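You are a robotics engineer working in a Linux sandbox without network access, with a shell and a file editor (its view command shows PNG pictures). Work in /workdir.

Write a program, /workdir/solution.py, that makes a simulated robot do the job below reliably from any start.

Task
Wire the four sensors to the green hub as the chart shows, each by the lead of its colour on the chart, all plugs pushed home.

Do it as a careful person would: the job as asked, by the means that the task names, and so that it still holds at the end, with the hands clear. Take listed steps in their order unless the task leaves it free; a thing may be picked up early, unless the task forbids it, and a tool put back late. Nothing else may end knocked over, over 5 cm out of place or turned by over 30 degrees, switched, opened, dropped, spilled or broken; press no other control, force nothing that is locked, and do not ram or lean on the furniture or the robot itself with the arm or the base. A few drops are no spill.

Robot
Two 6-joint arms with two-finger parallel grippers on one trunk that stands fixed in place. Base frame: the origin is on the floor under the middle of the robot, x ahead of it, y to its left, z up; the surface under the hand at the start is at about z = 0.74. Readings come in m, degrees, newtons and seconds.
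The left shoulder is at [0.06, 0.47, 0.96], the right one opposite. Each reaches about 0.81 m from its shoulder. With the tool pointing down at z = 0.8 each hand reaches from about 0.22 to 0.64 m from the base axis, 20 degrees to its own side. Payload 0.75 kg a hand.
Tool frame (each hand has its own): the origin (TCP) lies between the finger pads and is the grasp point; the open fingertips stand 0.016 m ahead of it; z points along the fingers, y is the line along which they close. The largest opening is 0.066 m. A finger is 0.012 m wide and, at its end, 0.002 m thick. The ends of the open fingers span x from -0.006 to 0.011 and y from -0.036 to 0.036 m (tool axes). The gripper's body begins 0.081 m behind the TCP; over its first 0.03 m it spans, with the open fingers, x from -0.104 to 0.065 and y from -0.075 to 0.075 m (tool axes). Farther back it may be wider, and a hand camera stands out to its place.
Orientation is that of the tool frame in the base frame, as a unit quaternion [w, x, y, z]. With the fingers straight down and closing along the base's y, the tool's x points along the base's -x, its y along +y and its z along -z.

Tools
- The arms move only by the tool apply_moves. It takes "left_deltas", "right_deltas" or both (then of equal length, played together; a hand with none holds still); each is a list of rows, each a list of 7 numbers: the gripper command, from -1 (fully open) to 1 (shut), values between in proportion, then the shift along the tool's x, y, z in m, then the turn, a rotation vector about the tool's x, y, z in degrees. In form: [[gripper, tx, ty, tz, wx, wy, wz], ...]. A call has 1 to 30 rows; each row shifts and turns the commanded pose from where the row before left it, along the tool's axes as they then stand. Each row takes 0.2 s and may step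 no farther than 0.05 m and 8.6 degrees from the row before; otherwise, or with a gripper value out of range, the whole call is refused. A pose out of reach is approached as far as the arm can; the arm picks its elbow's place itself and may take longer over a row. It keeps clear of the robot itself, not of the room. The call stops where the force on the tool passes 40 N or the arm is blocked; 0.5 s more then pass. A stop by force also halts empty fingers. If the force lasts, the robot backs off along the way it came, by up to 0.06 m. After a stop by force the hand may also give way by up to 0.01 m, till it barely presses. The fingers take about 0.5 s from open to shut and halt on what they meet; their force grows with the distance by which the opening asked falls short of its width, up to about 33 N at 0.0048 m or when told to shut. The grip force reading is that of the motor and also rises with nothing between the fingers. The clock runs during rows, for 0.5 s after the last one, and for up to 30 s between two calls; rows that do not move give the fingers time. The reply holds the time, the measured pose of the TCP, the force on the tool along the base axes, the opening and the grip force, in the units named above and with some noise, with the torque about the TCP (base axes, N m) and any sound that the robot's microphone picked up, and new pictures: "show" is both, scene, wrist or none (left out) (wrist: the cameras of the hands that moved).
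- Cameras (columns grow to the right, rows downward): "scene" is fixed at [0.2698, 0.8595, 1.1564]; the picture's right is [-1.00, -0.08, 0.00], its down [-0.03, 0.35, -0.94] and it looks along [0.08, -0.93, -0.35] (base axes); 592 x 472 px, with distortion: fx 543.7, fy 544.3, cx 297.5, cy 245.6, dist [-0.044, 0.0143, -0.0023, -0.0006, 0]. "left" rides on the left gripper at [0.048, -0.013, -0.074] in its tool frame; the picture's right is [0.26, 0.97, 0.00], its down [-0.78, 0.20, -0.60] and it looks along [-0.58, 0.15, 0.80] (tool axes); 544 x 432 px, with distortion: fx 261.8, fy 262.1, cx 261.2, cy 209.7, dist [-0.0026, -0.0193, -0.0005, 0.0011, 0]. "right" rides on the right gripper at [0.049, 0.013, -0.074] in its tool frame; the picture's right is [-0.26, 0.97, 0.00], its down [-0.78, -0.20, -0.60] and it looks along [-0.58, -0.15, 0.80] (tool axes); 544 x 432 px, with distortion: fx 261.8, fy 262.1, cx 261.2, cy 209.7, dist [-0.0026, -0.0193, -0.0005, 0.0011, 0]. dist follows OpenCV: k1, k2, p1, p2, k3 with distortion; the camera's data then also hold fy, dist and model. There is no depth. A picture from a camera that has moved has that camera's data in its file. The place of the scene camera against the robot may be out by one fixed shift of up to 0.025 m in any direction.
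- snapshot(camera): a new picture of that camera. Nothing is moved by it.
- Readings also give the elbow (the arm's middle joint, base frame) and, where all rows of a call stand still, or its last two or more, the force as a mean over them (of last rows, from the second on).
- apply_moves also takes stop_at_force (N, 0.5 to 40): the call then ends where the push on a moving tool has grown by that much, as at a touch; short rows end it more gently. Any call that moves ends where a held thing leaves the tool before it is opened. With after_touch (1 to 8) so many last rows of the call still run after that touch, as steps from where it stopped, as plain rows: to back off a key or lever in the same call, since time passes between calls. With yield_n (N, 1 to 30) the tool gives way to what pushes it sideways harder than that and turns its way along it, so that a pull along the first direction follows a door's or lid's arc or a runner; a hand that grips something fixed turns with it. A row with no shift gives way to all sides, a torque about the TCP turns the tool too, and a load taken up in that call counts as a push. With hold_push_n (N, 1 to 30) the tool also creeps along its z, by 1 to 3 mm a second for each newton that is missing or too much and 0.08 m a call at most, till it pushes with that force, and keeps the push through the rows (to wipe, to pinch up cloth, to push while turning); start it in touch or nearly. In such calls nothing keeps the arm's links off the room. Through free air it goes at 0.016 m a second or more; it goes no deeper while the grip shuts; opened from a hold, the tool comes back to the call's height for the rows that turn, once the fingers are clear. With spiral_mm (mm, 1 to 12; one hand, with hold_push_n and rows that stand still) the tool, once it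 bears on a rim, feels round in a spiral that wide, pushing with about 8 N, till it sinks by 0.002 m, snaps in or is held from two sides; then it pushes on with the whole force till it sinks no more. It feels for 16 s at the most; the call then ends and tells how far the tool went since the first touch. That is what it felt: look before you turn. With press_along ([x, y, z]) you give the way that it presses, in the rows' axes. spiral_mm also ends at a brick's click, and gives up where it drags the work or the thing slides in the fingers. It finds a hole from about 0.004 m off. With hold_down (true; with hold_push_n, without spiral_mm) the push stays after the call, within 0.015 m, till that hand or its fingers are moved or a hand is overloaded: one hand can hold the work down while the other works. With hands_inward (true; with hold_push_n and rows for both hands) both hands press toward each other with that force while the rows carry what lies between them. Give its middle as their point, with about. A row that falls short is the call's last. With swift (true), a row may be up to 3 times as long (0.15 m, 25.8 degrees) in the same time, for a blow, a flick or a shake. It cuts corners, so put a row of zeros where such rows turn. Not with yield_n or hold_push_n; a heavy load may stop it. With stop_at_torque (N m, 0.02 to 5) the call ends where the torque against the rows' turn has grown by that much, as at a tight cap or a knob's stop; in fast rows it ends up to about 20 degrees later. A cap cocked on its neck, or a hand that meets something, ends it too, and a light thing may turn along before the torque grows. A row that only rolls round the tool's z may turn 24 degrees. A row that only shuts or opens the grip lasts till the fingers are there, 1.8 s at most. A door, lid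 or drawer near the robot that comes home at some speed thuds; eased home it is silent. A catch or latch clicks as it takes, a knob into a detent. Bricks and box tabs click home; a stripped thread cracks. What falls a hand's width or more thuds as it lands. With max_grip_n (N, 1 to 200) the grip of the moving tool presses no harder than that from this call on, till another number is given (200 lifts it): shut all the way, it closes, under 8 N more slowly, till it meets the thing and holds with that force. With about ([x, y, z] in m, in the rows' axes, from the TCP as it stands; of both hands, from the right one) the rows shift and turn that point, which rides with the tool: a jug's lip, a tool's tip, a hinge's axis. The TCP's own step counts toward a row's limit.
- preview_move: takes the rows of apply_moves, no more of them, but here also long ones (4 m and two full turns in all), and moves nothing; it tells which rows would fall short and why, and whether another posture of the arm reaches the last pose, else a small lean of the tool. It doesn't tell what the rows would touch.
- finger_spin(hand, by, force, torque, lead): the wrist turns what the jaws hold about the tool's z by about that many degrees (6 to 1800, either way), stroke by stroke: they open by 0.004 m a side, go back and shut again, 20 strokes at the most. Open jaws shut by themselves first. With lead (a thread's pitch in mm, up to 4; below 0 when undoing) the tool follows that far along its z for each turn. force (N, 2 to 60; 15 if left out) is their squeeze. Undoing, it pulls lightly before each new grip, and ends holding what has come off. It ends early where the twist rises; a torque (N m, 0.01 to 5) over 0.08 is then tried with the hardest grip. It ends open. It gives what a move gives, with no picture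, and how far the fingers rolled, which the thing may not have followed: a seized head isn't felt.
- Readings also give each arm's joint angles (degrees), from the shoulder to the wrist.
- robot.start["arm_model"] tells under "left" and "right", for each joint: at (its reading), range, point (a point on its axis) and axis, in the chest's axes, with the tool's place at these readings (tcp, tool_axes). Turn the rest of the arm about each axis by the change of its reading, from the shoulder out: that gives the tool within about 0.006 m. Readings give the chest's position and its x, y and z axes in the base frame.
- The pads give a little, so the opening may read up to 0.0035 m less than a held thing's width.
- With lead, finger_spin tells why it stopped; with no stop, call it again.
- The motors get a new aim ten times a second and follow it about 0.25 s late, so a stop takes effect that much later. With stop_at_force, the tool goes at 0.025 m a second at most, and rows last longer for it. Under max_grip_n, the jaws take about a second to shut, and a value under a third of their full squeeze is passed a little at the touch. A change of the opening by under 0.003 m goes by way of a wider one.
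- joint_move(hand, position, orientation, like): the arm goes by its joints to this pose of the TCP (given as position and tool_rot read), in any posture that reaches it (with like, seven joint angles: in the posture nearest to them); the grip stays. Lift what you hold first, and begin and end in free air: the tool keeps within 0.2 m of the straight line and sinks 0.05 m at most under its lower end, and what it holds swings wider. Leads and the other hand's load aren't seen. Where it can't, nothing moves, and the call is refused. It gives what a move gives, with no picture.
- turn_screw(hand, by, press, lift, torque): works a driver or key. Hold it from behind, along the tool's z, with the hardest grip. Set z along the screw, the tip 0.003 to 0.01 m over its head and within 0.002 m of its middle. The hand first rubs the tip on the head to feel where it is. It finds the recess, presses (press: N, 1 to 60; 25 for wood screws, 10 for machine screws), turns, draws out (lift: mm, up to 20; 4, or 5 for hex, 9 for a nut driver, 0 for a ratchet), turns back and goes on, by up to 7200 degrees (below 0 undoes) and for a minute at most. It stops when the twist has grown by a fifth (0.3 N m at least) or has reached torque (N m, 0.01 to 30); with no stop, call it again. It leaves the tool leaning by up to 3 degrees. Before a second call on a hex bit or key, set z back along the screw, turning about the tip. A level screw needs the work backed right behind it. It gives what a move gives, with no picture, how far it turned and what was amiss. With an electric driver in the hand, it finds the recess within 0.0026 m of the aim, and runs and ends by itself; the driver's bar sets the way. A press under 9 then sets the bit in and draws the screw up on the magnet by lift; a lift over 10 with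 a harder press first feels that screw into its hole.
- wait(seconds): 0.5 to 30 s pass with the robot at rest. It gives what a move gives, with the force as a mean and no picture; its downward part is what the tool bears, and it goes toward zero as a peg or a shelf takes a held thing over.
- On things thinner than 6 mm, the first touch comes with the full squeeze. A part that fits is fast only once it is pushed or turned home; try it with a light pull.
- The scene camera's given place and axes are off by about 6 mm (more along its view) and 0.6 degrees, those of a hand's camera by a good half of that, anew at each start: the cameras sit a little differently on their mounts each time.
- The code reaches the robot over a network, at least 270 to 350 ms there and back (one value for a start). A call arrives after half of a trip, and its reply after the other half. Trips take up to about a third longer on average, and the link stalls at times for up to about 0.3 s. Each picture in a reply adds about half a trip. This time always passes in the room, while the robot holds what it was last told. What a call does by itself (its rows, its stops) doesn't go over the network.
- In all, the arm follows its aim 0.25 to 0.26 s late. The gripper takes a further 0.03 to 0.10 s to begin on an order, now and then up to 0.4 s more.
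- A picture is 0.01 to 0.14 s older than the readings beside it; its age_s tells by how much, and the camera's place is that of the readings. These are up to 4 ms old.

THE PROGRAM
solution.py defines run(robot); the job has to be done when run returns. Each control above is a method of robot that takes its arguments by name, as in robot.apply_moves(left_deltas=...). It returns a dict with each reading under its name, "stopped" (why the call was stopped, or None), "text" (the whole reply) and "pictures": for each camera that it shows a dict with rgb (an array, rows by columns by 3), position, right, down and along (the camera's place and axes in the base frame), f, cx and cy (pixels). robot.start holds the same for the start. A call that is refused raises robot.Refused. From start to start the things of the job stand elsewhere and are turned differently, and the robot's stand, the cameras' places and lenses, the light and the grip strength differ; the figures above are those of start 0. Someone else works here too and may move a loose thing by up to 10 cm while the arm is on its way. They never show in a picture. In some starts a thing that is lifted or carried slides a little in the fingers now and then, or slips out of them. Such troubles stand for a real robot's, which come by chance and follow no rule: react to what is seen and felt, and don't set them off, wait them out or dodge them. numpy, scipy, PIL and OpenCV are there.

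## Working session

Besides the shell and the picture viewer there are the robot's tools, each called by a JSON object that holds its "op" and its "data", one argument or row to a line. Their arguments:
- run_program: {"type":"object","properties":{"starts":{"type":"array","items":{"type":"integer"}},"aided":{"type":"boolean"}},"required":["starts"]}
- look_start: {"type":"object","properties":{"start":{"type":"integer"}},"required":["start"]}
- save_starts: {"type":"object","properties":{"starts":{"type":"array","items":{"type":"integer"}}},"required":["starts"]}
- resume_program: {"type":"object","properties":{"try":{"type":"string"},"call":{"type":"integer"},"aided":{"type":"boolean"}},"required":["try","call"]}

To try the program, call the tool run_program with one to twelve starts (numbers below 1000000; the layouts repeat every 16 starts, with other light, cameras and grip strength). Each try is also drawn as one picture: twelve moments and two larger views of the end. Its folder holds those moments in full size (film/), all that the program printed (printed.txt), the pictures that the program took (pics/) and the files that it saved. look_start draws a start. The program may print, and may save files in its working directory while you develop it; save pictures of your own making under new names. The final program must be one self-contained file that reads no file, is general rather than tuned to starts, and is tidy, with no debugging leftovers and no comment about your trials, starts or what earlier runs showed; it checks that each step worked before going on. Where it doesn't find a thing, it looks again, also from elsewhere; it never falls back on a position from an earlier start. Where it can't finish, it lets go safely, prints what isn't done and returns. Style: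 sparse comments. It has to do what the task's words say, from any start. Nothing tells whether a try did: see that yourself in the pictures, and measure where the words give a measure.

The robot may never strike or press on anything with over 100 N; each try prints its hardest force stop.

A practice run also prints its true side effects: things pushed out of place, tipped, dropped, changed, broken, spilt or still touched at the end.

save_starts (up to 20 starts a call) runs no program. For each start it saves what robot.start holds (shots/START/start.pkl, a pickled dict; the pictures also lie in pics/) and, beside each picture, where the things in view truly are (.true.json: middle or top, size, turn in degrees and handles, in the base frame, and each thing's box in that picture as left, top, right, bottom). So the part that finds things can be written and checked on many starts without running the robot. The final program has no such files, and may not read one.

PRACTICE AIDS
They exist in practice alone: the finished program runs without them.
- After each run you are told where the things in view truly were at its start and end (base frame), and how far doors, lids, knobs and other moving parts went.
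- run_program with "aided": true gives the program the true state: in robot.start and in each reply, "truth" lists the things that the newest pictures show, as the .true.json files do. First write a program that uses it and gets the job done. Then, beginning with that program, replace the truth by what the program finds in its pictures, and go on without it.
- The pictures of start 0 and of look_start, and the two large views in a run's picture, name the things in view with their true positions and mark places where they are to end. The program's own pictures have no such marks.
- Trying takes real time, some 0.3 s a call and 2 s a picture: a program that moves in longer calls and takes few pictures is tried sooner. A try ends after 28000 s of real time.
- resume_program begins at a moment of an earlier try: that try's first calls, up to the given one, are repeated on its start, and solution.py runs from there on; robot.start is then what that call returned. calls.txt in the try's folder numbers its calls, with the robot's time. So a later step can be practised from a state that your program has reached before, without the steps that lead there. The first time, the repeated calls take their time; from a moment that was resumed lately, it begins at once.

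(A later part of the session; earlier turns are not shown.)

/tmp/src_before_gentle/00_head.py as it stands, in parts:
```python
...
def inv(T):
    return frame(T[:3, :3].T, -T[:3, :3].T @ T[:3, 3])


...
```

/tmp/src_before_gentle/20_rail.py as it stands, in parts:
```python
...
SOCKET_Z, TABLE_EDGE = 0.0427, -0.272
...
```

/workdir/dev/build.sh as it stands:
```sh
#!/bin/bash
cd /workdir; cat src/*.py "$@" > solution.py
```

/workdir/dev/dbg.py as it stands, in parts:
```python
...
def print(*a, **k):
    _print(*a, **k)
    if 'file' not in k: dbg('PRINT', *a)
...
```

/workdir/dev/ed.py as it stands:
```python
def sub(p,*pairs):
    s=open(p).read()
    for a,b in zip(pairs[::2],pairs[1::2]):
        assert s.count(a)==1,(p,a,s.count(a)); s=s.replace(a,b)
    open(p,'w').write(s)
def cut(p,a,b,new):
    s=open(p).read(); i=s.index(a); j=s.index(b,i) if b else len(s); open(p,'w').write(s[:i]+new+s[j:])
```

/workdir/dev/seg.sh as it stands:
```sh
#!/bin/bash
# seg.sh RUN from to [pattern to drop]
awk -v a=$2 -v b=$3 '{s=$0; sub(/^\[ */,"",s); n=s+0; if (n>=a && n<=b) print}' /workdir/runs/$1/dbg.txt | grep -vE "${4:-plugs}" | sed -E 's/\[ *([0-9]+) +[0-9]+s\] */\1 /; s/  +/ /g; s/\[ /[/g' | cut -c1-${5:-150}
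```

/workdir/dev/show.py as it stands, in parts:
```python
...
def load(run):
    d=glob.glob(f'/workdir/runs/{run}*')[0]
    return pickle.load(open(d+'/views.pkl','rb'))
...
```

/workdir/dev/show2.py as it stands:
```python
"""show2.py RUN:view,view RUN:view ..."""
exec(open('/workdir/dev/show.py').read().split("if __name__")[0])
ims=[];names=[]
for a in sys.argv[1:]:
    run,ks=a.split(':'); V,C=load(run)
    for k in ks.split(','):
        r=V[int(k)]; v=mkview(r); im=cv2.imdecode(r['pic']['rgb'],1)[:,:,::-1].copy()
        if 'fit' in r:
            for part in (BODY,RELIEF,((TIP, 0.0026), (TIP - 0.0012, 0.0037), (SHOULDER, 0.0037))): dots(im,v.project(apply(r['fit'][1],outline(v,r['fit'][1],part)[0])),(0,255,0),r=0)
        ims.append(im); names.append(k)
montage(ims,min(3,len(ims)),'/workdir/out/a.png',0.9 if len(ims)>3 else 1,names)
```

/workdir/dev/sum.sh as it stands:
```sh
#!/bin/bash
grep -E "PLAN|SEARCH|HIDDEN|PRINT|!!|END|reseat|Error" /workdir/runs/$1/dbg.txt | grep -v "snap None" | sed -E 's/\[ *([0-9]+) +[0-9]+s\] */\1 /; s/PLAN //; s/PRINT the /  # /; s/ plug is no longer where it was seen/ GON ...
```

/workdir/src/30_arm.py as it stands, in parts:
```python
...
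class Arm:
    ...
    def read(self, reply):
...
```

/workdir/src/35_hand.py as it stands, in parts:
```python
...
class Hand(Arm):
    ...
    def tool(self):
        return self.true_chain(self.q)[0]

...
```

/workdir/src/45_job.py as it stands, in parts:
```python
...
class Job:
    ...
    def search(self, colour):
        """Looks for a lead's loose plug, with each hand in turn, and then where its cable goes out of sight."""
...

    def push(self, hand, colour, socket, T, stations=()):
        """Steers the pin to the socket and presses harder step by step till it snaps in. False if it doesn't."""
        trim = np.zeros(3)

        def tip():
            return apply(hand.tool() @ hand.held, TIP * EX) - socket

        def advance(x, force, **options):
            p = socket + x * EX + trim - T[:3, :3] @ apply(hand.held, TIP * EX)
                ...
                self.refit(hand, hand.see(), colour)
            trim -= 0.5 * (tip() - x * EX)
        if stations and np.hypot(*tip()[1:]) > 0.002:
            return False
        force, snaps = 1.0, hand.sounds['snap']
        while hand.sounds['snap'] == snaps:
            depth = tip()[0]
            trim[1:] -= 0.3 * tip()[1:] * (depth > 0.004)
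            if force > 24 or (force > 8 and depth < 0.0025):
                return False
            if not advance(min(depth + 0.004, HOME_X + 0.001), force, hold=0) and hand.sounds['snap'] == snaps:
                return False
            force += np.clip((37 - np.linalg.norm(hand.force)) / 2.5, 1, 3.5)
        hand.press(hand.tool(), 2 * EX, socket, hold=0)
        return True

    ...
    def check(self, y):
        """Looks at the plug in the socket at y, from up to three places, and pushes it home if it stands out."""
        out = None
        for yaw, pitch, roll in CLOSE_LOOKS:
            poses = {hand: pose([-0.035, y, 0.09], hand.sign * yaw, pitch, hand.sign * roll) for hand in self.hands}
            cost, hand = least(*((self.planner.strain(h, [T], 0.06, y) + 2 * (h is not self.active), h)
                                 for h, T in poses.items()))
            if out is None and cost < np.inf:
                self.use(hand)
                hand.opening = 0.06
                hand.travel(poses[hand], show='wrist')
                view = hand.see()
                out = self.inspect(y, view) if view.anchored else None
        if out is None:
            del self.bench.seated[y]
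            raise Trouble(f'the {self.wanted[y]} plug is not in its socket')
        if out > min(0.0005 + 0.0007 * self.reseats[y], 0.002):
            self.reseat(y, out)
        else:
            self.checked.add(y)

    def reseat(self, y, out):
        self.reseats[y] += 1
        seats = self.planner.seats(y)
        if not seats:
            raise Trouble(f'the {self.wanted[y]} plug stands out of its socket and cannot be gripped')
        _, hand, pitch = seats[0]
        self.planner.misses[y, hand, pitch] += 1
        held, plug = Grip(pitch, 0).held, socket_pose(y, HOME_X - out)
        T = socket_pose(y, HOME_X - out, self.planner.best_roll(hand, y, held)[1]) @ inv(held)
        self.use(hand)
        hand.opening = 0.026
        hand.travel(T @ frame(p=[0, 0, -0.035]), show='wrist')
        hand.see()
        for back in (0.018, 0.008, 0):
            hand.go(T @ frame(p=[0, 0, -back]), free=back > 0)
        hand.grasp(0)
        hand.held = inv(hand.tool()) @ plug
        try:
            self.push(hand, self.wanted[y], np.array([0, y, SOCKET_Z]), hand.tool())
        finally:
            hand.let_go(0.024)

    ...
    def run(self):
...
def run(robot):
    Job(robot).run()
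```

```bash
cd /workdir && ls runs/027_start104 | head; head -c 600 runs/027_start104/calls.txt; echo; grep -n -i "stop" runs/027_start10[045]/calls.txt | cut -c1-200 | head -20
```

```text
calls.txt
film
film.png
pics
printed.txt
solution.py
1 8.6 s apply_moves
2 10.0 s apply_moves
3 13.2 s apply_moves
4 40.0 s apply_moves
5 47.7 s apply_moves
6 52.2 s apply_moves
7 57.4 s apply_moves
8 61.8 s apply_moves
9 69.3 s apply_moves
10 76.1 s apply_moves
11 78.1 s apply_moves
12 81.8 s apply_moves
13 109.3 s apply_moves
14 116.5 s apply_moves
15 121.2 s apply_moves
16 126.3 s apply_moves
17 131.2 s apply_moves
18 142.7 s apply_moves
19 146.9 s apply_moves
20 149.2 s apply_moves
21 151.4 s apply_moves
22 153.6 s apply_moves
23 155.4 s apply_moves
24 158.2 s apply_moves
25 160.2 s apply_moves
26 162.3 s apply_moves
27 168.0 s apply_moves
2
```

View /workdir/runs/027_start105/film.png

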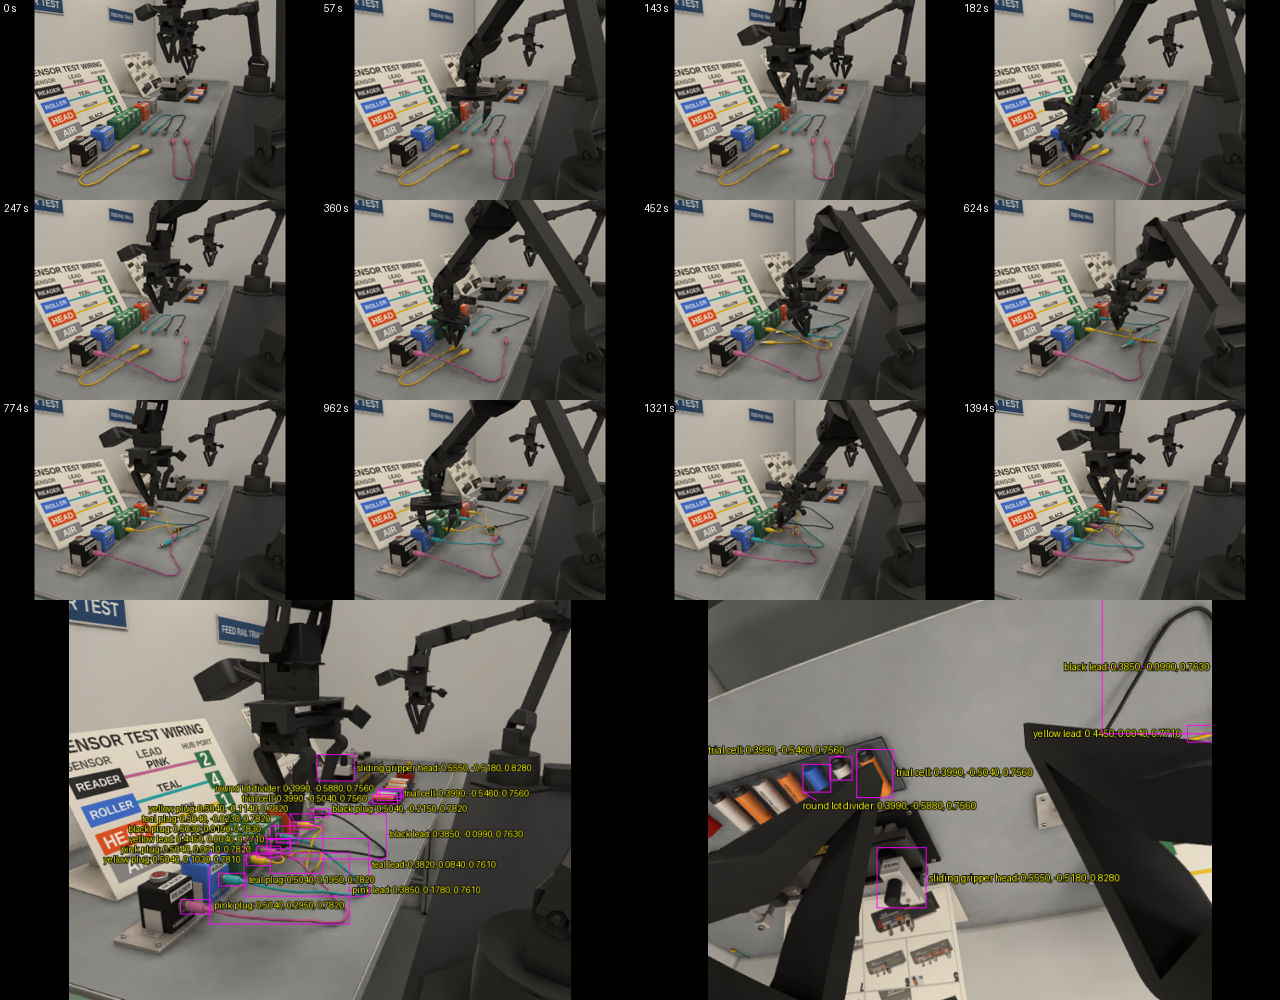

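```bash
cd /workdir && cat > /tmp/home.py <<'E'
import pickle,glob,numpy as np,collections
cnt=collections.Counter(); 
for f in sorted(glob.glob('runs/02[0-6]_start*/views.pkl')):
    V,C=pickle.load(open(f,'rb'))
    hist=collections.defaultdict(list)
    for i,(n,kw,r) in enumerate(C):
        for t in r.get('truth') or []:
            if 'plug' in t['name'] and 'middle' in t:
                x,y,z=t['middle']
                if abs(z-0.782)<0.003 and (abs(x-0.502)<0.005 or (abs(x-0.402)<0.005 and int(f.split('start')[1].split('/')[0])%16==3)):
                    hist[t['name'],round(y/0.004)].append((i+1,round(x%0.1*1000,2)))
    for k,h in hist.items():
        if h[-1][0]>len(C)-25:
            cnt[h[-1][1]]+=1
            if h[-1][1]<3.5:
                seq=[h[0]]+[b for a,b in zip(h,h[1:]) if a[1]!=b[1]]
                snaps=[i+1 for i,c in enumerate(C) if 'snap' in str(c[2].get('heard')) and h[0][0]-12<i<h[0][0]+8]
                print(f.split('/')[1],k,seq,'snap at',snaps)
print(sorted(cnt.items()))
E
python3 /tmp/home.py
```

```text
[]
```

```bash
cd /workdir && cat dev/truth.py | head -20; python3 - <<'E'
import pickle
V,C=pickle.load(open('runs/026_start78/views.pkl','rb'))
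print(V[-1]['truth'][:3])
E
```

```text
"""truth.py RUN name"""
import pickle,sys,numpy as np
V,C=pickle.load(open(f'/workdir/runs/{sys.argv[1]}/views.pkl','rb'))
prev=None
for i,r in enumerate(V):
    t=[np.round(np.array(x['centre'])*1e3).astype(int).tolist() for x in r['truth'] or [] if x['name'].startswith(sys.argv[2]) and 'centre' in x]
    t=[x for x in t if not (abs(x[0]-504)<3 and x[2]>775)]
    if t and t!=prev: print(i,r['call'],r['side'][0],t); prev=t
[{'name': 'pink lead', 'centre': [0.389, 0.103, 0.762], 'corners': [[0.401, 0.191, 0.764], [0.35, 0.016, 0.753], [0.476, 0.009, 0.782], [0.476, 0.243, 0.782]], 'top_z': 0.782}, {'name': 'pink plug', 'centre': [0.503, 0.01, 0.782], 'size': [0.015, 0.015, 0.057], 'yaw': 92.0, 'tilt': 90, 'foot_top_z': [0.774, 0.79]}, {'name': 'pink plug', 'centre': [0.504, 0.244, 0.782], 'size': [0.015, 0.015, 0.057], 'yaw': 107.0, 'tilt': 91, 'foot_top_z': [0.774, 0.79]}]
```

```bash
cd /workdir && sed -i "s/'middle' in t/'centre' in t/; s/t\['middle'\]/t['centre']/" /tmp/home.py && python3 /tmp/home.py | cut -c1-220
```

```text
020_start48 ('yellow plug', -16) [(421, 99.0), (422, 3.0), (423, 4.0), (686, 1.0), (813, 3.0)] snap at [422]
020_start50 ('pink plug', 86) [(71, 99.0), (72, 100.0), (73, 4.0), (132, 3.0)] snap at [73]
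021_start48 ('teal plug', 7) [(142, 1.0), (143, 3.0)] snap at [143]
021_start52 ('teal plug', 23) [(374, 4.0), (416, 2.0)] snap at []
021_start52 ('black plug', -20) [(525, 98.0), (526, 100.0), (527, 3.0), (528, 4.0), (564, 3.0)] snap at [527]
022_start56 ('teal plug', 48) [(211, 4.0), (214, 3.0)] snap at []
022_start57 ('teal plug', 49) [(138, 98.0), (139, 2.0), (140, 4.0), (248, 3.0)] snap at [140]
022_start57 ('teal plug', -6) [(214, 100.0), (215, 4.0), (248, 3.0)] snap at [215]
023_start64 ('pink plug', 86) [(74, 99.0), (75, 3.0)] snap at [75]
025_start66 ('teal plug', 61) [(200, 98.0), (201, 2.0), (202, 4.0), (239, 3.0)] snap at [202]
026_start78 ('pink plug', 2) [(214, 4.0), (219, 3.0)] snap at []
[(2.0, 1), (3.0, 10), (4.0, 253), (5.0, 4)]
```

```bash
cd /workdir && cat > /tmp/insp.py <<'E'
import pickle,glob,numpy as np,collections,re
rows=[]
for f in sorted(glob.glob('runs/02[0-6]_start*/views.pkl')):
    V,C=pickle.load(open(f,'rb')); run=f.split('/')[1]
    x0=0.404 if int(run.split('start')[1])%16==3 else 0.504
    for l in open(f.replace('views.pkl','dbg.txt')):
        m=re.search(r'view (\d+) ',l)
        if m: k=int(m[1])
        m=re.search(r'INSPECT (\S+) (\S+)',l)
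        if m and m[2]!='None':
            y=float(m[1]); v=V[k]; p=np.linalg.inv(v['base'])@[0,y,0.04,1]
            ts=[t for t in v['truth'] or [] if 'plug' in t['name'] and abs(t['centre'][1]-p[1])<0.018 and abs(t['centre'][0]-x0)<0.012 and t['centre'][2]>0.775]
            if len(ts)==1: rows.append((round((x0-ts[0]['centre'][0])*1e3),float(m[2]),ts[0]['name'][:-5],y,run,k))
for d in sorted({r[0] for r in rows}):
    a=np.array([r[1] for r in rows if r[0]==d]); print('true out',d,'n',len(a),np.percentile(a,[0,5,25,50,75,95,100]).round(1))
for c in ('yellow','pink','teal','black'):
    for hub in (1,0):
        a=np.array([r[1] for r in rows if r[0]==0 and r[2]==c and (abs(r[3])<0.1)==hub]); print(c,'hub' if hub else 'sensor',len(a),a.mean().round(2),a.std().round(2))
print([(r[0],r[1],r[2],r[4][-10:],r[5]) for r in rows if r[0]>=2])
pickle.dump(rows,open('/tmp/insp.pkl','wb'))
E
python3 /tmp/insp.py
```

```text
true out -1 n 9 [-1.1 -0.9 -0.6 -0.5 -0.5 -0.3 -0.3]
true out 0 n 486 [-1.4 -1.1 -0.9 -0.7 -0.4  0.1  1.4]
true out 1 n 28 [-0.5 -0.2  0.2  0.5  0.8  1.3  1.6]
true out 2 n 3 [1.9 2.  2.2 2.5 2.6 2.6 2.6]
true out 3 n 3 [2.1 2.2 2.5 2.9 3.  3.2 3.2]
yellow hub 69 -0.55 0.4
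yellow sensor 64 -0.67 0.47
pink hub 60 -0.59 0.33
pink sensor 65 -0.58 0.23
teal hub 58 -0.75 0.38
teal sensor 66 -0.82 0.41
black hub 44 -0.7 0.3
black sensor 60 -0.4 0.34
[(2, 2.6, 'black', '20_start48', 307), (3, 3.2, 'yellow', '20_start48', 311), (3, 2.9, 'teal', '21_start52', 213), (2, 2.5, 'teal', '21_start52', 218), (2, 1.9, 'yellow', '23_start61', 108), (3, 2.1, 'teal', '25_start66', 149)]
```

```bash
cd /workdir && grep -nE "INSPECT|reseat|PRINT|!!" runs/021_start52/dbg.txt | tail -32 | cut -c1-120; python3 - <<'E'
import pickle
V,C=pickle.load(open('runs/021_start52/views.pkl','rb'))
prev=None
for i,c in enumerate(C):
    t=[t['centre'] for t in c[2].get('truth') or [] if t['name']=='teal plug' and abs(t['centre'][1]-0.094)<0.006 and t['centre'][2]>0.775]
    if t and t!=prev: print(i+1,t,end='; '); prev=t
E
```

```text
515:[264  689s] PRINT the teal plug is no longer where it was seen
590:[300  790s] PRINT the teal plug does not sit well in the fingers
621:[317  854s] PRINT the left hand was stopped: out of reach
670:[345  928s]    !! snap None
677:[349  936s]    INSPECT 0.155 -0.4
742:[388 1028s]    !! snap None
749:[392 1042s]    INSPECT 0.021 -1.0
754:[393 1048s] PRINT the black plug is no longer where it was seen
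842:[435 1150s] PRINT (dropped black)
884:[453 1190s] PRINT the black cable is not where it was seen
916:[467 1244s] PRINT the black plug is no longer where it was seen
926:[470 1266s] PRINT the black plug is no longer where it was seen
974:[494 1344s] PRINT the black plug cannot reach its socket as it is held
994:[503 1375s] PRINT the black plug is no longer where it was seen
1038:[527 1436s]    !! snap None
1045:[531 1454s]    INSPECT -0.021 -0.2
1048:[532 1460s]    INSPECT -0.255 1.2
1049:[532 1460s]  reseat
1068:[547 1478s]    INSPECT -0.255 -0.5
1071:[548 1481s]    INSPECT -0.155 0.3
1074:[549 1485s]    INSPECT -0.063 2.9
1075:[549 1485s]  reseat
1088:[560 1499s]    !! None stopped in row 1 (right hand): the force on the tool passed its limit at 40 N (the readings 
1094:[563 1506s]    INSPECT -0.063 0.1
1097:[564 1510s]    INSPECT 0.021 -0.3
1100:[565 1514s]    INSPECT 0.063 -0.3
1104:[568 1522s]    INSPECT 0.155 2.5
1105:[568 1522s]  reseat
1120:[581 1536s]    !! None stopped in row 1 (left hand): the force on the tool passed its limit at 40 N (the readings a
1126:[584 1541s]    INSPECT 0.255 -0.5
1129:[585 1543s]    INSPECT 0.155 -0.8
1132:[588 1549s] PRINT All eight plugs are home.
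331 [[0.45, 0.093, 0.786]]; 332 [[0.46, 0.094, 0.783]]; 333 [[0.467, 0.094, 0.782]]; 334 [[0.471, 0.095, 0.783]]; 335 [[0.475, 0.095, 0.783]]; 336 [[0.478, 0.095, 0.783]]; 337 [[0.481, 0.095, 0.783]]; 338 [[0.484, 0.095, 0.783]]; 339 [[0.487, 0.095, 0.782]]; 340 [[0.49, 0.095, 0.782]]; 341 [[0.49, 0.095, 0.783]]; 342 [[0.494, 0.095, 0.783]]; 343 [[0.499, 0.095, 0.783]]; 344 [[0.502, 0.095, 0.783]]; 345 [[0.504, 0.095, 0.783]]; 347 [[0.504, 0.094, 0.782]]; 374 [[0.504, 0.093, 0.782]]; 416 [[0.502, 0.093, 0.782]]; 573 [[0.502, 0.096, 0.782]]; 574 [[0.502, 0.095, 0.782]]; 575 [[0.503, 0.095, 0.782]]; 577 [[0.504, 0.095, 0.782]]; 
```

```bash
cd /workdir && cat > /tmp/snap.py <<'E'
import pickle,glob,numpy as np,collections
pre=collections.Counter(); post=collections.Counter(); later=collections.Counter()
for f in sorted(glob.glob('runs/0[12]*_start*/views.pkl')):
    try: V,C=pickle.load(open(f,'rb'))
    except Exception: continue
    run=f.split('/')[1]; x0=0.404 if int(run.split('start')[1])%16==3 else 0.504
    def plugs(r): return [t for t in r.get('truth') or [] if 'plug' in t['name'] and abs(t['centre'][0]-x0)<0.02 and t['centre'][2]>0.775]
    for i,c in enumerate(C):
        if 'snap' in str(c[2].get('heard')):
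            a,b=plugs(C[i-1][2]),plugs(c[2]); e=plugs(C[min(i+4,len(C)-1)][2])
            for t in a:
                u=[u for u in b if u['name']==t['name'] and abs(u['centre'][1]-t['centre'][1])<0.004]
                if u and u[0]['centre'][0]>t['centre'][0]+0.0005:
                    pre[round((x0-t['centre'][0])*1e3)]+=1; post[round((x0-u[0]['centre'][0])*1e3)]+=1
                    w=[u for u in e if u['name']==t['name'] and abs(u['centre'][1]-t['centre'][1])<0.004]
                    if w: later[round((x0-w[0]['centre'][0])*1e3)]+=1
print('before snap',sorted(pre.items())); print('at snap',sorted(post.items())); print('after release',sorted(later.items()))
E
python3 /tmp/snap.py
```

```text
before snap [(1, 50), (2, 109), (3, 93), (4, 116), (5, 43), (6, 3)]
at snap [(-1, 4), (0, 337), (1, 73)]
after release [(-1, 5), (0, 390), (1, 18)]
```

```bash
cd /workdir && python3 - <<'E'
exec(open('/workdir/dev/ed.py').read())
sub('src/45_job.py','def push(self, hand, colour, socket, T, stations=()):','def push(self, hand, colour, socket, T, stations=(), most=24):',
'if force > 24 or','if force > most or',
'np.array([0, y, SOCKET_Z]), hand.tool())','np.array([0, y, SOCKET_Z]), hand.tool(), most=15)',
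'min(0.0005 + 0.0007 * self.reseats[y], 0.002)','min(0.0001 + 0.0004 * self.reseats[y], 0.002)')
E
dev/build.sh dev/dbg.py
```

```text
(no output)
```

{"op": "run_program", "data": {
  "starts": [76,77,79,80,81,82],
  "aided": true
}}

```text
start 76: the program ran to its end; ended at 849 s after 279 calls; force stops 0; side effects: none; picture: runs/028_start76/film.png
truly, at the start (base frame, m): pink lead middle [0.271, 0.283, 0.743]; pink plug middle [0.294, 0.148, 0.747], turned -160.0 degrees; pink plug middle [0.339, 0.165, 0.747], turned -160.0 degrees; teal lead middle [0.359, -0.193, 0.744]; teal plug middle [0.403, -0.063, 0.748], turned -25.0 degrees; teal plug middle [0.443, -0.086, 0.747], turned -29.0 degrees; yellow lead middle [0.462, 0.186, 0.743]; yellow plug middle [0.387, 0.074, 0.748], turned -26.0 degrees; yellow plug middle [0.43, 0.052, 0.748], turned -27.0 degrees; black lead middle [0.309, -0.205, 0.744]; black plug middle [0.278, -0.07, 0.748], turned -178.0 degrees; black plug middle [0.322, -0.072, 0.748], turned -176.0 degrees; trial cell middle [0.399, -0.554, 0.756], turned -90.0 degrees; wiring chart middle [0.755, 0.029, 0.873], turned -84.0 degrees
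truly, at the end (base frame, m): pink lead middle [0.386, 0.127, 0.761]; pink plug middle [0.504, 0.011, 0.782], turned 94.0 degrees; pink plug middle [0.504, 0.245, 0.782], turned -91.0 degrees; teal lead middle [0.405, -0.012, 0.765]; teal plug middle [0.504, 0.144, 0.782], turned 96.0 degrees; teal plug middle [0.504, -0.073, 0.782], turned -89.0 degrees; yellow lead middle [0.385, -0.049, 0.76]; yellow plug middle [0.504, -0.165, 0.782], turned -85.0 degrees; yellow plug middle [0.504, 0.053, 0.782], turned -84.0 degrees; black lead middle [0.4, -0.118, 0.772]; black plug middle [0.504, -0.031, 0.782], turned 90.0 degrees; black plug middle [0.504, -0.265, 0.782], turned 88.0 degrees; trial cell middle [0.399, -0.554, 0.756], turned -90.0 degrees; trial cell middle [0.399, -0.596, 0.756], turned -90.0 degrees; sliding gripper head middle [0.555, -0.568, 0.828], slid to 0.0 (shut 0.0, open 0.149); round lot divider middle [0.399, -0.638, 0.756], turned -90.0 degrees
truly, parts that move: sliding gripper head slides from 0 (shut) to 149 (open) mm: 0 at the start, 0 to 0 on the way, 0 at the end; brown mailer right inner wall turns from 90 (shut) to 0 (open) degrees: -0 at the start, -0 to -0 on the way, -0 at the end; brown mailer right front ear turns from 90 (shut) to 0 (open) degrees: -0 at the start, -0 to -0 on the way, -0 at the end
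the teal plug is no longer where it was seen
All eight plugs are home.

start 77: the program ran to its end; ended at 1412 s after 466 calls; force stops 2, the hardest at 40 N; side effects: none; picture: runs/028_start77/film.png
truly, at the start (base frame, m): pink lead middle [0.267, 0.176, 0.742]; pink plug middle [0.291, 0.042, 0.747], turned -159.0 degrees; pink plug middle [0.336, 0.059, 0.747], turned -159.0 degrees; teal lead middle [0.382, -0.235, 0.743]; teal plug middle [0.4, -0.099, 0.748], turned 162.0 degrees; teal plug middle [0.445, -0.114, 0.748], turned -17.0 degrees; yellow lead middle [0.484, 0.207, 0.743]; yellow plug middle [0.427, 0.1, 0.748], turned -38.0 degrees; yellow plug middle [0.465, 0.07, 0.748], turned -37.0 degrees; black lead middle [0.381, -0.165, 0.747]; black plug middle [0.3, -0.06, 0.748], turned -145.0 degrees; black plug middle [0.34, -0.033, 0.748], turned -145.0 degrees
truly, at the end (base frame, m): pink lead middle [0.385, 0.128, 0.762]; pink plug middle [0.504, 0.011, 0.782], turned -82.0 degrees; pink plug middle [0.504, 0.245, 0.782], turned -91.0 degrees; teal lead middle [0.407, -0.007, 0.781]; teal plug middle [0.504, 0.146, 0.782], turned 93.0 degrees; teal plug middle [0.504, -0.073, 0.781], turned 81.0 degrees; yellow lead middle [0.387, -0.055, 0.763]; yellow plug middle [0.504, -0.164, 0.782], turned 88.0 degrees; yellow plug middle [0.504, 0.054, 0.782], turned 88.0 degrees; black lead middle [0.392, -0.155, 0.776]; black plug middle [0.504, -0.032, 0.782], turned -87.0 degrees; black plug middle [0.504, -0.265, 0.782], turned 94.0 degrees; trial cell middle [0.399, -0.554, 0.756], turned -90.0 degrees; trial cell middle [0.399, -0.596, 0.756], turned -90.0 degrees; address label middle [0.572, 0.54,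 0.815], turned -90.0 degrees; sliding gripper head middle [0.555, -0.568, 0.828], slid to 0.0 (shut 0.0, open 0.149)
truly, parts that move: sliding gripper head slides from 0 (shut) to 149 (open) mm: 0 at the start, 0 to 0 on the way, 0 at the end; brown mailer right inner wall turns from 90 (shut) to 0 (open) degrees: -0 at the start, -0 to -0 on the way, -0 at the end; brown mailer right wall top turns from 90 (shut) to 0 (open) degrees: -0 at the start, -0 to -0 on the way, -0 at the end
the pink plug is no longer where it was seen
the pink plug is no longer where it was seen
All eight plugs are home.

start 79: the program ran to its end; ended at 1527 s after 507 calls; force stops 3, the hardest at 40 N; side effects: none; picture: runs/028_start79/film.png
truly, at the start (base frame, m): pink lead middle [0.346, 0.176, 0.745]; pink plug middle [0.308, 0.045, 0.748], turned 167.0 degrees; pink plug middle [0.331, 0.046, 0.747], turned 164.0 degrees; teal lead middle [0.474, -0.175, 0.743]; teal plug middle [0.408, -0.062, 0.748], turned -149.0 degrees; teal plug middle [0.449, -0.038, 0.748], turned 31.0 degrees; yellow lead middle [0.377, 0.181, 0.744]; yellow plug middle [0.443, 0.061, 0.748], turned -141.0 degrees; yellow plug middle [0.455, 0.076, 0.748], turned 25.0 degrees; black lead middle [0.279, -0.218, 0.743]; black plug middle [0.298, -0.083, 0.748], turned -18.0 degrees; black plug middle [0.344, -0.097, 0.748], turned -15.0 degrees; address label middle [0.572, 0.54, 0.815], turned -90.0 degrees
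truly, at the end (base frame, m): pink lead middle [0.401, 0.105, 0.759]; pink plug middle [0.504, 0.011, 0.781], turned -125.0 degrees; pink plug middle [0.504, 0.245, 0.782], turned -93.0 degrees; teal lead middle [0.393, 0.067, 0.762]; teal plug middle [0.504, 0.145, 0.782], turned 89.0 degrees; teal plug middle [0.504, -0.073, 0.781], turned 88.0 degrees; yellow lead middle [0.429, -0.024, 0.772]; yellow plug middle [0.504, -0.165, 0.783], turned -90.0 degrees; yellow plug middle [0.504, 0.053, 0.782], turned 100.0 degrees; black lead middle [0.404, -0.113, 0.761]; black plug middle [0.504, -0.03, 0.782], turned 83.0 degrees; black plug middle [0.504, -0.265, 0.782], turned 70.0 degrees; trial cell middle [0.399, -0.554, 0.756], turned -90.0 degrees; trial cell middle [0.399, -0.596, 0.756], turned -90.0 degrees; address label middle [0.572, 0.54, 0.815], turned -90.0 degrees; sliding gripper head middle [0.555, -0.568, 0.828], slid to 0.0 (shut 0.0, open 0.149)
truly, parts that move: sliding gripper head slides from 0 (shut) to 149 (open) mm: 0 at the start, 0 to 0 on the way, 0 at the end; brown mailer right inner wall turns from 90 (shut) to 0 (open) degrees: -0 at the start, -0 to -0 on the way, -0 at the end; brown mailer right wall top turns from 90 (shut) to 0 (open) degrees: -0 at the start, -0 to -0 on the way, -0 at the end
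the right hand was stopped: stopped in row 7 (right hand): the held thing left the tool; the commanded pose is now the measured one
the fingers did not close on the yellow cable alone
the teal plug is not in its socket
the black plug is no longer where it was seen
the pink plug does not go into its socket
the yellow plug is not in its socket
All eight plugs are home.

start 80: the program ran to its end; ended at 1363 s after 450 calls; force stops 3, the hardest at 40 N; side effects: none; picture: runs/028_start80/film.png
truly, at the start (base frame, m): pink lead middle [0.291, 0.34, 0.743]; pink plug middle [0.3, 0.205, 0.748], turned -167.0 degrees; pink plug middle [0.346, 0.216, 0.748], turned 26.0 degrees; teal lead middle [0.475, -0.113, 0.743]; teal plug middle [0.409, -0.006, 0.748], turned -143.0 degrees; teal plug middle [0.447, 0.023, 0.748], turned 38.0 degrees; yellow lead middle [0.375, 0.243, 0.743]; yellow plug middle [0.384, 0.107, 0.748], turned 16.0 degrees; yellow plug middle [0.43, 0.119, 0.748], turned 15.0 degrees; black lead middle [0.263, -0.176, 0.742]; black plug middle [0.305, -0.046, 0.747], turned -28.0 degrees; black plug middle [0.347, -0.069, 0.747], turned -28.0 degrees; wiring chart middle [0.748, -0.022, 0.873], turned -96.0 degrees
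truly, at the end (base frame, m): pink lead middle [0.385, 0.226, 0.759]; pink plug middle [0.504, 0.111, 0.781], turned -96.0 degrees; pink plug middle [0.504, 0.345, 0.782], turned -91.0 degrees; teal lead middle [0.448, 0.181, 0.765]; teal plug middle [0.504, 0.028, 0.782], turned -93.0 degrees; teal plug middle [0.504, 0.245, 0.782], turned 88.0 degrees; yellow lead middle [0.434, 0.095, 0.791]; yellow plug middle [0.504, -0.065, 0.783], turned 92.0 degrees; yellow plug middle [0.504, 0.153, 0.782], turned 90.0 degrees; black lead middle [0.385, -0.048, 0.763]; black plug middle [0.504, 0.069, 0.783], turned -105.0 degrees; black plug middle [0.504, -0.165, 0.782], turned -93.0 degrees; trial cell middle [0.399, -0.454, 0.756], turned -90.0 degrees; trial cell middle [0.399, -0.496, 0.756], turned -90.0 degrees; round lot divider middle [0.399, -0.538, 0.756], turned -90.0 degrees; sliding gripper head middle [0.555, -0.468, 0.828], slid to 0.0 (shut 0.0, open 0.149)
truly, parts that move: sliding gripper head slides from 0 (shut) to 149 (open) mm: 0 at the start, 0 to 0 on the way, 0 at the end
the yellow cable is not where it was seen
the teal plug is no longer where it was seen
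the yellow plug cannot be gripped where it lies now
the yellow cable is not where it was seen
the left hand was stopped: stopped in row 10 (left hand): the force on the tool passed its limit at 40 N (the readings are from after the stop); the commanded pose is now the measured one
the left hand was stopped: stopped in row 4 (left hand): the force on the tool passed its limit at 40 N (the readings are from after the stop); the commanded pose is now the measured one
the yellow plug is not in its socket
All eight plugs are home.

start 81: the program ran to its end; ended at 957 s after 332 calls; force stops 0; side effects: none; picture: runs/028_start81/film.png
truly, at the start (base frame, m): pink lead middle [0.302, 0.199, 0.743]; pink plug middle [0.303, 0.062, 0.748], turned -170.0 degrees; pink plug middle [0.35, 0.071, 0.748], turned 13.0 degrees; teal lead middle [0.463, -0.201, 0.743]; teal plug middle [0.396, -0.083, 0.748], turned -159.0 degrees; teal plug middle [0.44, -0.066, 0.748], turned 22.0 degrees; yellow lead middle [0.401, 0.147, 0.743]; yellow plug middle [0.408, 0.011, 0.748], turned 20.0 degrees; yellow plug middle [0.455, 0.022, 0.748], turned 14.0 degrees; black lead middle [0.288, -0.264, 0.743]; black plug middle [0.295, -0.128, 0.748], turned 166.0 degrees; black plug middle [0.342, -0.139, 0.748], turned 165.0 degrees; sliding gripper head middle [0.555, -0.618, 0.828], slid to 0.0 (shut 0.0, open 0.149); trial cell middle [0.399, -0.604, 0.756], turned -90.0 degrees; trial cell middle [0.399, -0.646, 0.756], turned -90.0 degrees
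truly, at the end (base frame, m): pink lead middle [0.385, 0.077, 0.762]; pink plug middle [0.504, -0.04, 0.782], turned -86.0 degrees; pink plug middle [0.504, 0.195, 0.782], turned -100.0 degrees; teal lead middle [0.4, -0.034, 0.763]; teal plug middle [0.504, 0.094, 0.781], turned -82.0 degrees; teal plug middle [0.504, -0.123, 0.782], turned 87.0 degrees; yellow lead middle [0.384, -0.103, 0.758]; yellow plug middle [0.504, -0.215, 0.782], turned 92.0 degrees; yellow plug middle [0.504, 0.002, 0.782], turned 93.0 degrees; black lead middle [0.385, -0.197, 0.762]; black plug middle [0.504, -0.081, 0.782], turned -93.0 degrees; black plug middle [0.504, -0.315, 0.782], turned 85.0 degrees; trial cell middle [0.399, -0.604, 0.756], turned -90.0 degrees; address label middle [0.572, 0.49, 0.815], turned -90.0 degrees; trial cell middle [0.399, -0.646, 0.756], turned -90.0 degrees; sliding gripper head middle [0.555, -0.618, 0.828], slid to 0.0 (shut 0.0, open 0.149)
truly, parts that move: sliding gripper head slides from 0 (shut) to 149 (open) mm: 0 at the start, 0 to 0 on the way, 0 at the end; brown mailer right inner wall turns from 90 (shut) to 0 (open) degrees: -0 at the start, -0 to -0 on the way, -0 at the end; brown mailer right front ear turns from 90 (shut) to 0 (open) degrees: -0 at the start, -0 to -0 on the way, -0 at the end; brown mailer right outer wall turns from 90 (shut) to 0 (open) degrees: -0 at the start, -0 to -0 on the way, -0 at the end
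the black plug is no longer where it was seen
the yellow plug cannot be gripped where it lies now
the pink plug is no longer where it was seen
All eight plugs are home.

start 82: the program ran to its end; ended at 958 s after 330 calls; force stops 0; side effects: none; picture: runs/028_start82/film.png
truly, at the start (base frame, m): pink lead middle [0.356, 0.376, 0.743]; pink plug middle [0.318, 0.245, 0.748], turned 173.0 degrees; pink plug middle [0.366, 0.24, 0.748], turned 11.0 degrees; teal lead middle [0.426, -0.122, 0.743]; teal plug middle [0.42, 0.015, 0.748], turned 170.0 degrees; teal plug middle [0.468, 0.006, 0.748], turned -9.0 degrees; yellow lead middle [0.406, 0.265, 0.743]; yellow plug middle [0.406, 0.125, 0.748], turned 26.0 degrees; yellow plug middle [0.45, 0.146, 0.748], turned 26.0 degrees; black lead middle [0.337, -0.115, 0.743]; black plug middle [0.293, 0.013, 0.748], turned -170.0 degrees; black plug middle [0.34, 0.023, 0.748], turned 11.0 degrees; trial cell middle [0.399, -0.454, 0.756], turned -90.0 degrees; address label middle [0.572, 0.64, 0.815], turned -90.0 degrees
truly, at the end (base frame, m): pink lead middle [0.385, 0.227, 0.763]; pink plug middle [0.504, 0.111, 0.782], turned -87.0 degrees; pink plug middle [0.504, 0.345, 0.782], turned 85.0 degrees; teal lead middle [0.383, 0.136, 0.76]; teal plug middle [0.504, 0.245, 0.782], turned 97.0 degrees; teal plug middle [0.504, 0.028, 0.783], turned -95.0 degrees; yellow lead middle [0.384, 0.052, 0.763]; yellow plug middle [0.504, -0.066, 0.782], turned -80.0 degrees; yellow plug middle [0.503, 0.153, 0.782], turned -88.0 degrees; black lead middle [0.385, -0.046, 0.763]; black plug middle [0.504, 0.069, 0.782], turned -96.0 degrees; black plug middle [0.504, -0.165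, 0.782], turned 98.0 degrees; trial cell middle [0.399, -0.454, 0.756], turned -90.0 degrees; trial cell middle [0.399, -0.496, 0.756], turned -90.0 degrees; round lot divider middle [0.399, -0.538, 0.756], turned -90.0 degrees; sliding gripper head middle [0.555, -0.468, 0.828], slid to 0.0 (shut 0.0, open 0.149)
truly, parts that move: sliding gripper head slides from 0 (shut) to 149 (open) mm: 0 at the start, 0 to 0 on the way, 0 at the end
the fingers did not close on the yellow plug alone
All eight plugs are home.
```

```bash
cd /workdir; for r in runs/028_start*; do echo "$r: $(grep -E 'INSPECT|reseat|!! (None|pop)' $r/dbg.txt | sed -E 's/\[ *[0-9]+ +[0-9]+s\] *//; s/INSPECT [-0-9.]+ //; s/!! None stopped in row [0-9]+ \((.).*: the (force|held).*/X\2/; s/!! pop.*/POP/; s/reseat/R/' | tr '\n' ' ')"; done; dev/sum.sh 028_start80 80 | tail -22;  dev/sum.sh 028_start79 80 | tail -26
```

```text
runs/028_start76: -0.9 -0.6 -0.6 -1.0 -0.9 -1.2 -0.7 -0.3 -0.8 -0.8 -0.6 -0.7 -0.4 -1.0 -0.8 
runs/028_start77: -0.8 -0.5 -0.3 0.7 R Xforce -0.9 -0.8 0.2 R Xforce -0.7 -0.7 0.5 R -1.2 0.5 R -0.8 -0.7 -0.5 -0.7 0.1 
runs/028_start79: -0.6 0.1 R Xheld -0.6 -0.9 POP -0.5 None None None 0.1 -0.5 -0.9 -1.0 -0.6 -0.7 Xforce Xforce Xforce POP -0.4 None None None 0.0 -0.1 -0.7 -0.5 -0.8 -1.0 -0.0 -0.5 -0.7 -0.6 -0.1 -0.3 -1.1 0.1 
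runs/028_start80: -0.7 -0.7 -0.8 -0.6 -1.1 -0.8 -1.0 -0.6 Xforce POP -0.4 -0.8 2.4 R Xforce -1.0 -0.4 -0.0 None None None -0.5 -1.3 -0.5 0.1 R -0.4 -0.8 -1.0 -0.3 -0.4 -1.0 
runs/028_start81: -0.6 -0.5 -1.0 -0.6 -0.6 -0.7 0.5 R 0.2 R -0.4 -0.6 -0.6 -0.7 -0.6 -0.7 0.1 -0.6 
runs/028_start82: -0.7 -0.9 -0.2 POP -0.9 -0.9 -0.3 -0.6 -1.0 -1.2 -0.8 -1.1 -0.8 -0.8 0.0 -0.8 -0.9 -1.0 -0.4 
232 tug l teal -40,-101 h-21 f0 y155 
244 relay l teal -98,-71 h-21 f0 y155 p26 r0 a-4 o28
259 SEARCH teal 0
265 connect l teal -160,-105 h-62 f0 y155 p10 r0 a0 o28
293 connect l yellow -61,148 h62 f0 y63 p26 r0 a-4 o28
294   # yellow plug cannot be gripped where it lies now
295 tug l yellow -52,151 h67 f1 y63 
299   # yellow cable is not where it was seen
300 tug l yellow -52,151 h67 f1 y63 
312 connect l yellow -114,65 h69 f0 y63 p18 r0 a0 o28
340 connect l black -115,-116 h44 f0 y-21 p18 r10 a8 o28
369 !! None stopped in row 10 (left hand): the force on the tool passed its limi
369   # left hand was stopped: stopped in row 10 (left hand): the force on the t
371 !! pop stopped in row 4 (left hand): the force on the tool passed its limit 
371   # left hand was stopped: stopped in row 4 (left hand): the force on the to
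375 reseat
386 !! None stopped in row 1 (left hand): the force on the tool passed its limit
395   # yellow plug is not in its socket
397 connect r yellow -57,-110 h-8 f0 y-155 p26 r0 a-4 o28
429 reseat
450 PRINT All eight plugs are home.
450 END
138 relay r teal -87,7 h47 f0 y155 p10 r0 a0 o28
152 connect l teal -141,26 h43 f0 y155 p18 r0 a0 o28
182 tug l yellow -85,93 h-39 f0 y-155 
189   # fingers did not close on the yellow cable alone
192 tug l yellow -86,89 h-39 f0 y-155 
202 !! pop None
208   # teal plug is not in its socket
213 connect l teal -51,192 h18 f0 y155 p10 r0 a0 o28
243 relay l yellow -149,146 h-39 f0 y-155 p2 r0 a-4 o28
257 connect r yellow -94,20 h-18 f0 y-155 p10 r-10 a0 o28
287 SEARCH yellow 0
288 connect l yellow -31,84 h-48 f0 y63 p26 r-10 a4 o28
318 connect r black -222,-80 h74 f0 y-21 p26 r0 a8 o28
321   # black GONE
322 connect r black -207,12 h91 f0 y-21 p26 r0 a0 o28
351 connect r pink -92,-97 h-47 f0 y21 p26 r0 a-4 o28
373 !! None stopped in row 1 (right hand): the force on the tool passed its limi
387 !! None stopped in row 1 (right hand): the force on the tool passed its limi
401 !! None stopped in row 1 (right hand): the force on the tool passed its limi
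410 !! pop None
416   # pink plug does not go into its socket
425   # yellow plug is not in its socket
433 connect r yellow -42,-144 h-12 f0 y-155 p18 r0 a0 o28
463 connect l pink -116,44 h28 f0 y21 p26 r0 a-4 o28
507 PRINT All eight plugs are home.
507 END
```

```bash
cd /workdir && dev/seg.sh 028_start79 360 416 "plugs|press 0.0|view" 125 | head -60; echo; dev/seg.sh 028_start80 364 372 "plugs" 140
```

```text
360 go [-94.3 -96.2 69.3] [-49.3 26. 0. ] err [-1. -0.1 -1.3] [-0. 0.1 -0.5] F [-0.2 0.8 -8.5] w 14.1
360 held [1.5 -0.3 12.6] pitch 26.5 tip [-69.7 -125.2 12.5] h-49.4 el-0.6
361 go [-82.6 17.6 54.1] [0.4 26.7 -18. ] err [8.2 -10.5 -3.5] [1.7 -0.7 0.6] F [2.7 -2. 4.8] w 14.1
361 held [0.7 -0.6 13.9] pitch 26.4 tip [-34.5 8.9 -4.8] h-1.6 el0.3
362 go [-72.8 17.6 55. ] [0.6 26.6 -18. ] err [1.8 -2.7 -3. ] [0.4 0.4 -0.5] F [-12.2 -25.2 3.9] w 14.0
363 go [-63.8 17.6 55. ] [0.6 26.6 -18. ] err [-1.2 -1.5 -2. ] [0.3 0.3 -0.4] F [-13.4 -27.1 4.2] w 14.1
363 held [0.7 -0.9 15. ] pitch 28.1 tip [-24.6 19.3 -4.7] h0.3 el-1.9
363 push
366 held [0.9 -1. 15.4] pitch 30.0 tip [-17. 20.6 -4.4] h-0.1 el-2.3
370 held [1.1 -1.1 15.4] pitch 31.1 tip [-5.9 21.6 -1.2] h0.2 el-3.4
372 press 1.0 tip [1.1 0.6 -0.6] F [-19.9 -32. 3.6]
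373 !! None stopped in row 1 (right hand): the force on the tool passed its limit at 40 N (the readings are from after the st
373 press 2.0 tip [1.1 -0.9 -3.1] F [-5.4 -8.2 1.1]
374 go [-85.4 17.6 56.1] [2. 31.8 -17.9] err [3.4 0.2 1.8] [-0.7 -0.4 0.8] F [14.1 9.8 -8.2] w 14.1
374 held [1. -1. 15.3] pitch 29.7 tip [-39.9 20.3 2.6] h-0.7 el1.7
375 go [-74.1 17.5 56. ] [1.9 30.3 -17.9] err [-0.7 0.5 1.2] [-0.5 -0.3 -0.1] F [-9.8 -25.4 4.2] w 14.0
376 go [-65.1 17.5 56. ] [1.9 30.3 -17.9] err [-2. 1.2 -0.7] [-0.4 0.1 -0.6] F [-11.9 -25.8 3.3] w 14.1
376 held [1. -1.1 15.5] pitch 30.8 tip [-25.7 22.5 -1.6] h1.0 el-0.9
376 push
379 held [1.2 -1.1 15.6] pitch 31.9 tip [-16.2 22.8 -0.3] h0.6 el-1.2
383 held [1.3 -1.1 15.5] pitch 32.7 tip [-5.2 21.6 1. ] h0.8 el-2.1
385 press 1.0 tip [1.1 0.5 0.5] F [-16.8 -26.5 3. ]
386 press 3.2 tip [1.4 1.7 -0.5] F [-23.6 -30.8 4.9]
387 !! None stopped in row 1 (right hand): the force on the tool passed its limit at 40 N (the readings are from after the st
387 press 4.2 tip [1.1 -0.8 -2.5] F [-8.1 -11.6 1. ]
388 go [-85.6 17.6 56.1] [2.2 33.4 -17.8] err [2.8 0.1 1.7] [0.2 -0.8 -0.1] F [12.5 11.6 -7.9] w 14.0
388 held [1.2 -1. 15.2] pitch 30.4 tip [-40.7 19.9 3.5] h-0.7 el3.0
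389 go [-74. 17.6 56. ] [2. 31. -17.9] err [0.2 1.2 -0.7] [0.2 -0.2 -0.5] F [-10.2 -25.3 3.6] w 14.0
390 go [-65. 17.6 56. ] [2. 31. -17.9] err [-0.8 1. 0.4] [-0.1 -0.1 -0.6] F [-10.8 -24.3 3.3] w 14.0
390 held [1.2 -1.1 15.3] pitch 32.0 tip [-24.9 22.5 -0.8] h1.0 el-1.3
390 push
393 held [1.3 -1.1 15.4] pitch 33.3 tip [-16.7 21.9 -2.5] h0.9 el-1.1
397 held [1.6 -1. 15.2] pitch 34.1 tip [-5.7 21. -2.4] h1.1 el-2.2
399 press 1.0 tip [1.2 0.6 0.4] F [-16.5 -25.8 3.8]
400 press 3.5 tip [1.6 1.2 -1. ] F [-22.9 -28.6 6. ]
401 !! None stopped in row 1 (right hand): the force on the tool passed its limit at 40 N (the readings are from after the st
401 press 4.5 tip [1.6 -0.8 -3.4] F [-6.6 -11. 1.2]
402 go [-85.6 17.6 55.8] [2.3 34.8 -17.8] err [2. -0.1 1.6] [-0.1 -0.4 0.1] F [13.1 9.9 -9.5] w 14.0
402 held [1.6 -1.1 14.8] pitch 31.4 tip [-42. 20.1 3.3] h-0.6 el3.1
403 go [-73.7 17.7 55.8] [2.1 32. -17.9] err [-1.7 1. 0.4] [-0.1 0. -0.8] F [-10.6 -21.8 4. ] w 14.0
404 go [-64.7 17.7 55.8] [2.1 32. -17.9] err [-2.4 3.1 1.4] [-0.4 -0.1 -0.6] F [-8.9 -19.8 3.9] w 14.0
404 held [1.4 -1.2 15. ] pitch 32.2 tip [-26.2 24.7 0.2] h1.1 el-0.5
404 push
407 held [1.4 -1.2 14.9] pitch 31.5 tip [-16.7 22.6 4. ] h0.7 el0.7
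410 !! pop None
411 held [1.3 -1.2 14.6] pitch 30.2 tip [-5.5 22. 4.6] h0.7 el2.1
413 press 1.0 tip [1.3 1.1 0.1] F [-14.3 -16.1 3.5]
414 press 4.5 tip [1.5 3.9 -1.5] F [-22.6 -20. 6.9]
415 press 6.9 tip [1.5 4.3 -1.9] F [-25.9 -19. 5.9]
416 go [-84.6 17.9 55.6] [1.8 30.8 -17.9] err [-1.8 5.9 5.2] [-1.2 -0.7 -0.7] F [11. 16.8 -7.4] w 14.1
416 PRINT the pink plug does not go into its socket
416 recover
416 lay

364 !! snap None
364 press 10.2 tip [11. 0.5 0. ] F [-20.8 4.4 3.3]
365 press 2.0 tip [11.2 0. -0.1] F [-13.3 7.8 3.6]
366 grasp (0.024,) w 23.6 gf 0.0
367 go [-29.8 -13.5 86.3] [-0.9 17.2 9.8] err [-2.9 -2.6 -3.5] [-0. 0.5 -0.1] F [13.1 -15.3 -6.9] w 23.4
368 go [-35. -21. 90.] [-60. 15. -0.] err [-1. -0.4 -0.2] [0.4 0. 0.2] F [-15.7 12.1 1.3] w 59.5
368 view 128 left edges 167 corr [-0.5 0.1 -0.1]
368 INSPECT -0.021 -0.6
369 !! None stopped in row 10 (left hand): the force on the tool passed its limit at 40 N (the readings are from after the stop); the comman
369 PRINT the left hand was stopped: stopped in row 10 (left hand): the force on the tool passed its limit at 40 N (the readings are from af
369 recover
370 go [-76.5 174.2 105.7] [-58.1 19.1 1.2] err [2.3 -1.3 -2.7] [-0.2 0.4 0.1] F [-7.8 -4.3 -0.1] w 50.3
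370 view 129 left edges 156 corr [0.2 -0.7 0.2]
371 !! pop stopped in row 4 (left hand): the force on the tool passed its limit at 40 N (the readings are from after the stop); the commande
371 PRINT the left hand was stopped: stopped in row 4 (left hand): the force on the tool passed its limit at 40 N (the readings are from aft
371 recover
372 go [-76.4 193.8 103.8] [-59.2 18.5 1.2] err [2. -4.9 2.6] [-0.4 -0.5 -0.3] F [-10.3 2.5 0.6] w 50.4
372 view 130 left edges 177 corr [-0.3 -0.8 0.4]
```

```bash
cd /workdir && grep -E "^\[(36[01]|363) .*view" runs/028_start79/dbg.txt | cut -c1-40; python3 dev/show2.py 028_start79:$(grep -E "^\[(356|360|361) .*view" runs/028_start79/dbg.txt | awk '{print $4}' | paste -sd,) 028_start80:127,128,129
```

```text
[360 1252s]    view 117 right edges 50 c
[361 1264s]    view 118 right edges 50 c
[363 1275s]    view 119 right edges 54 c
```

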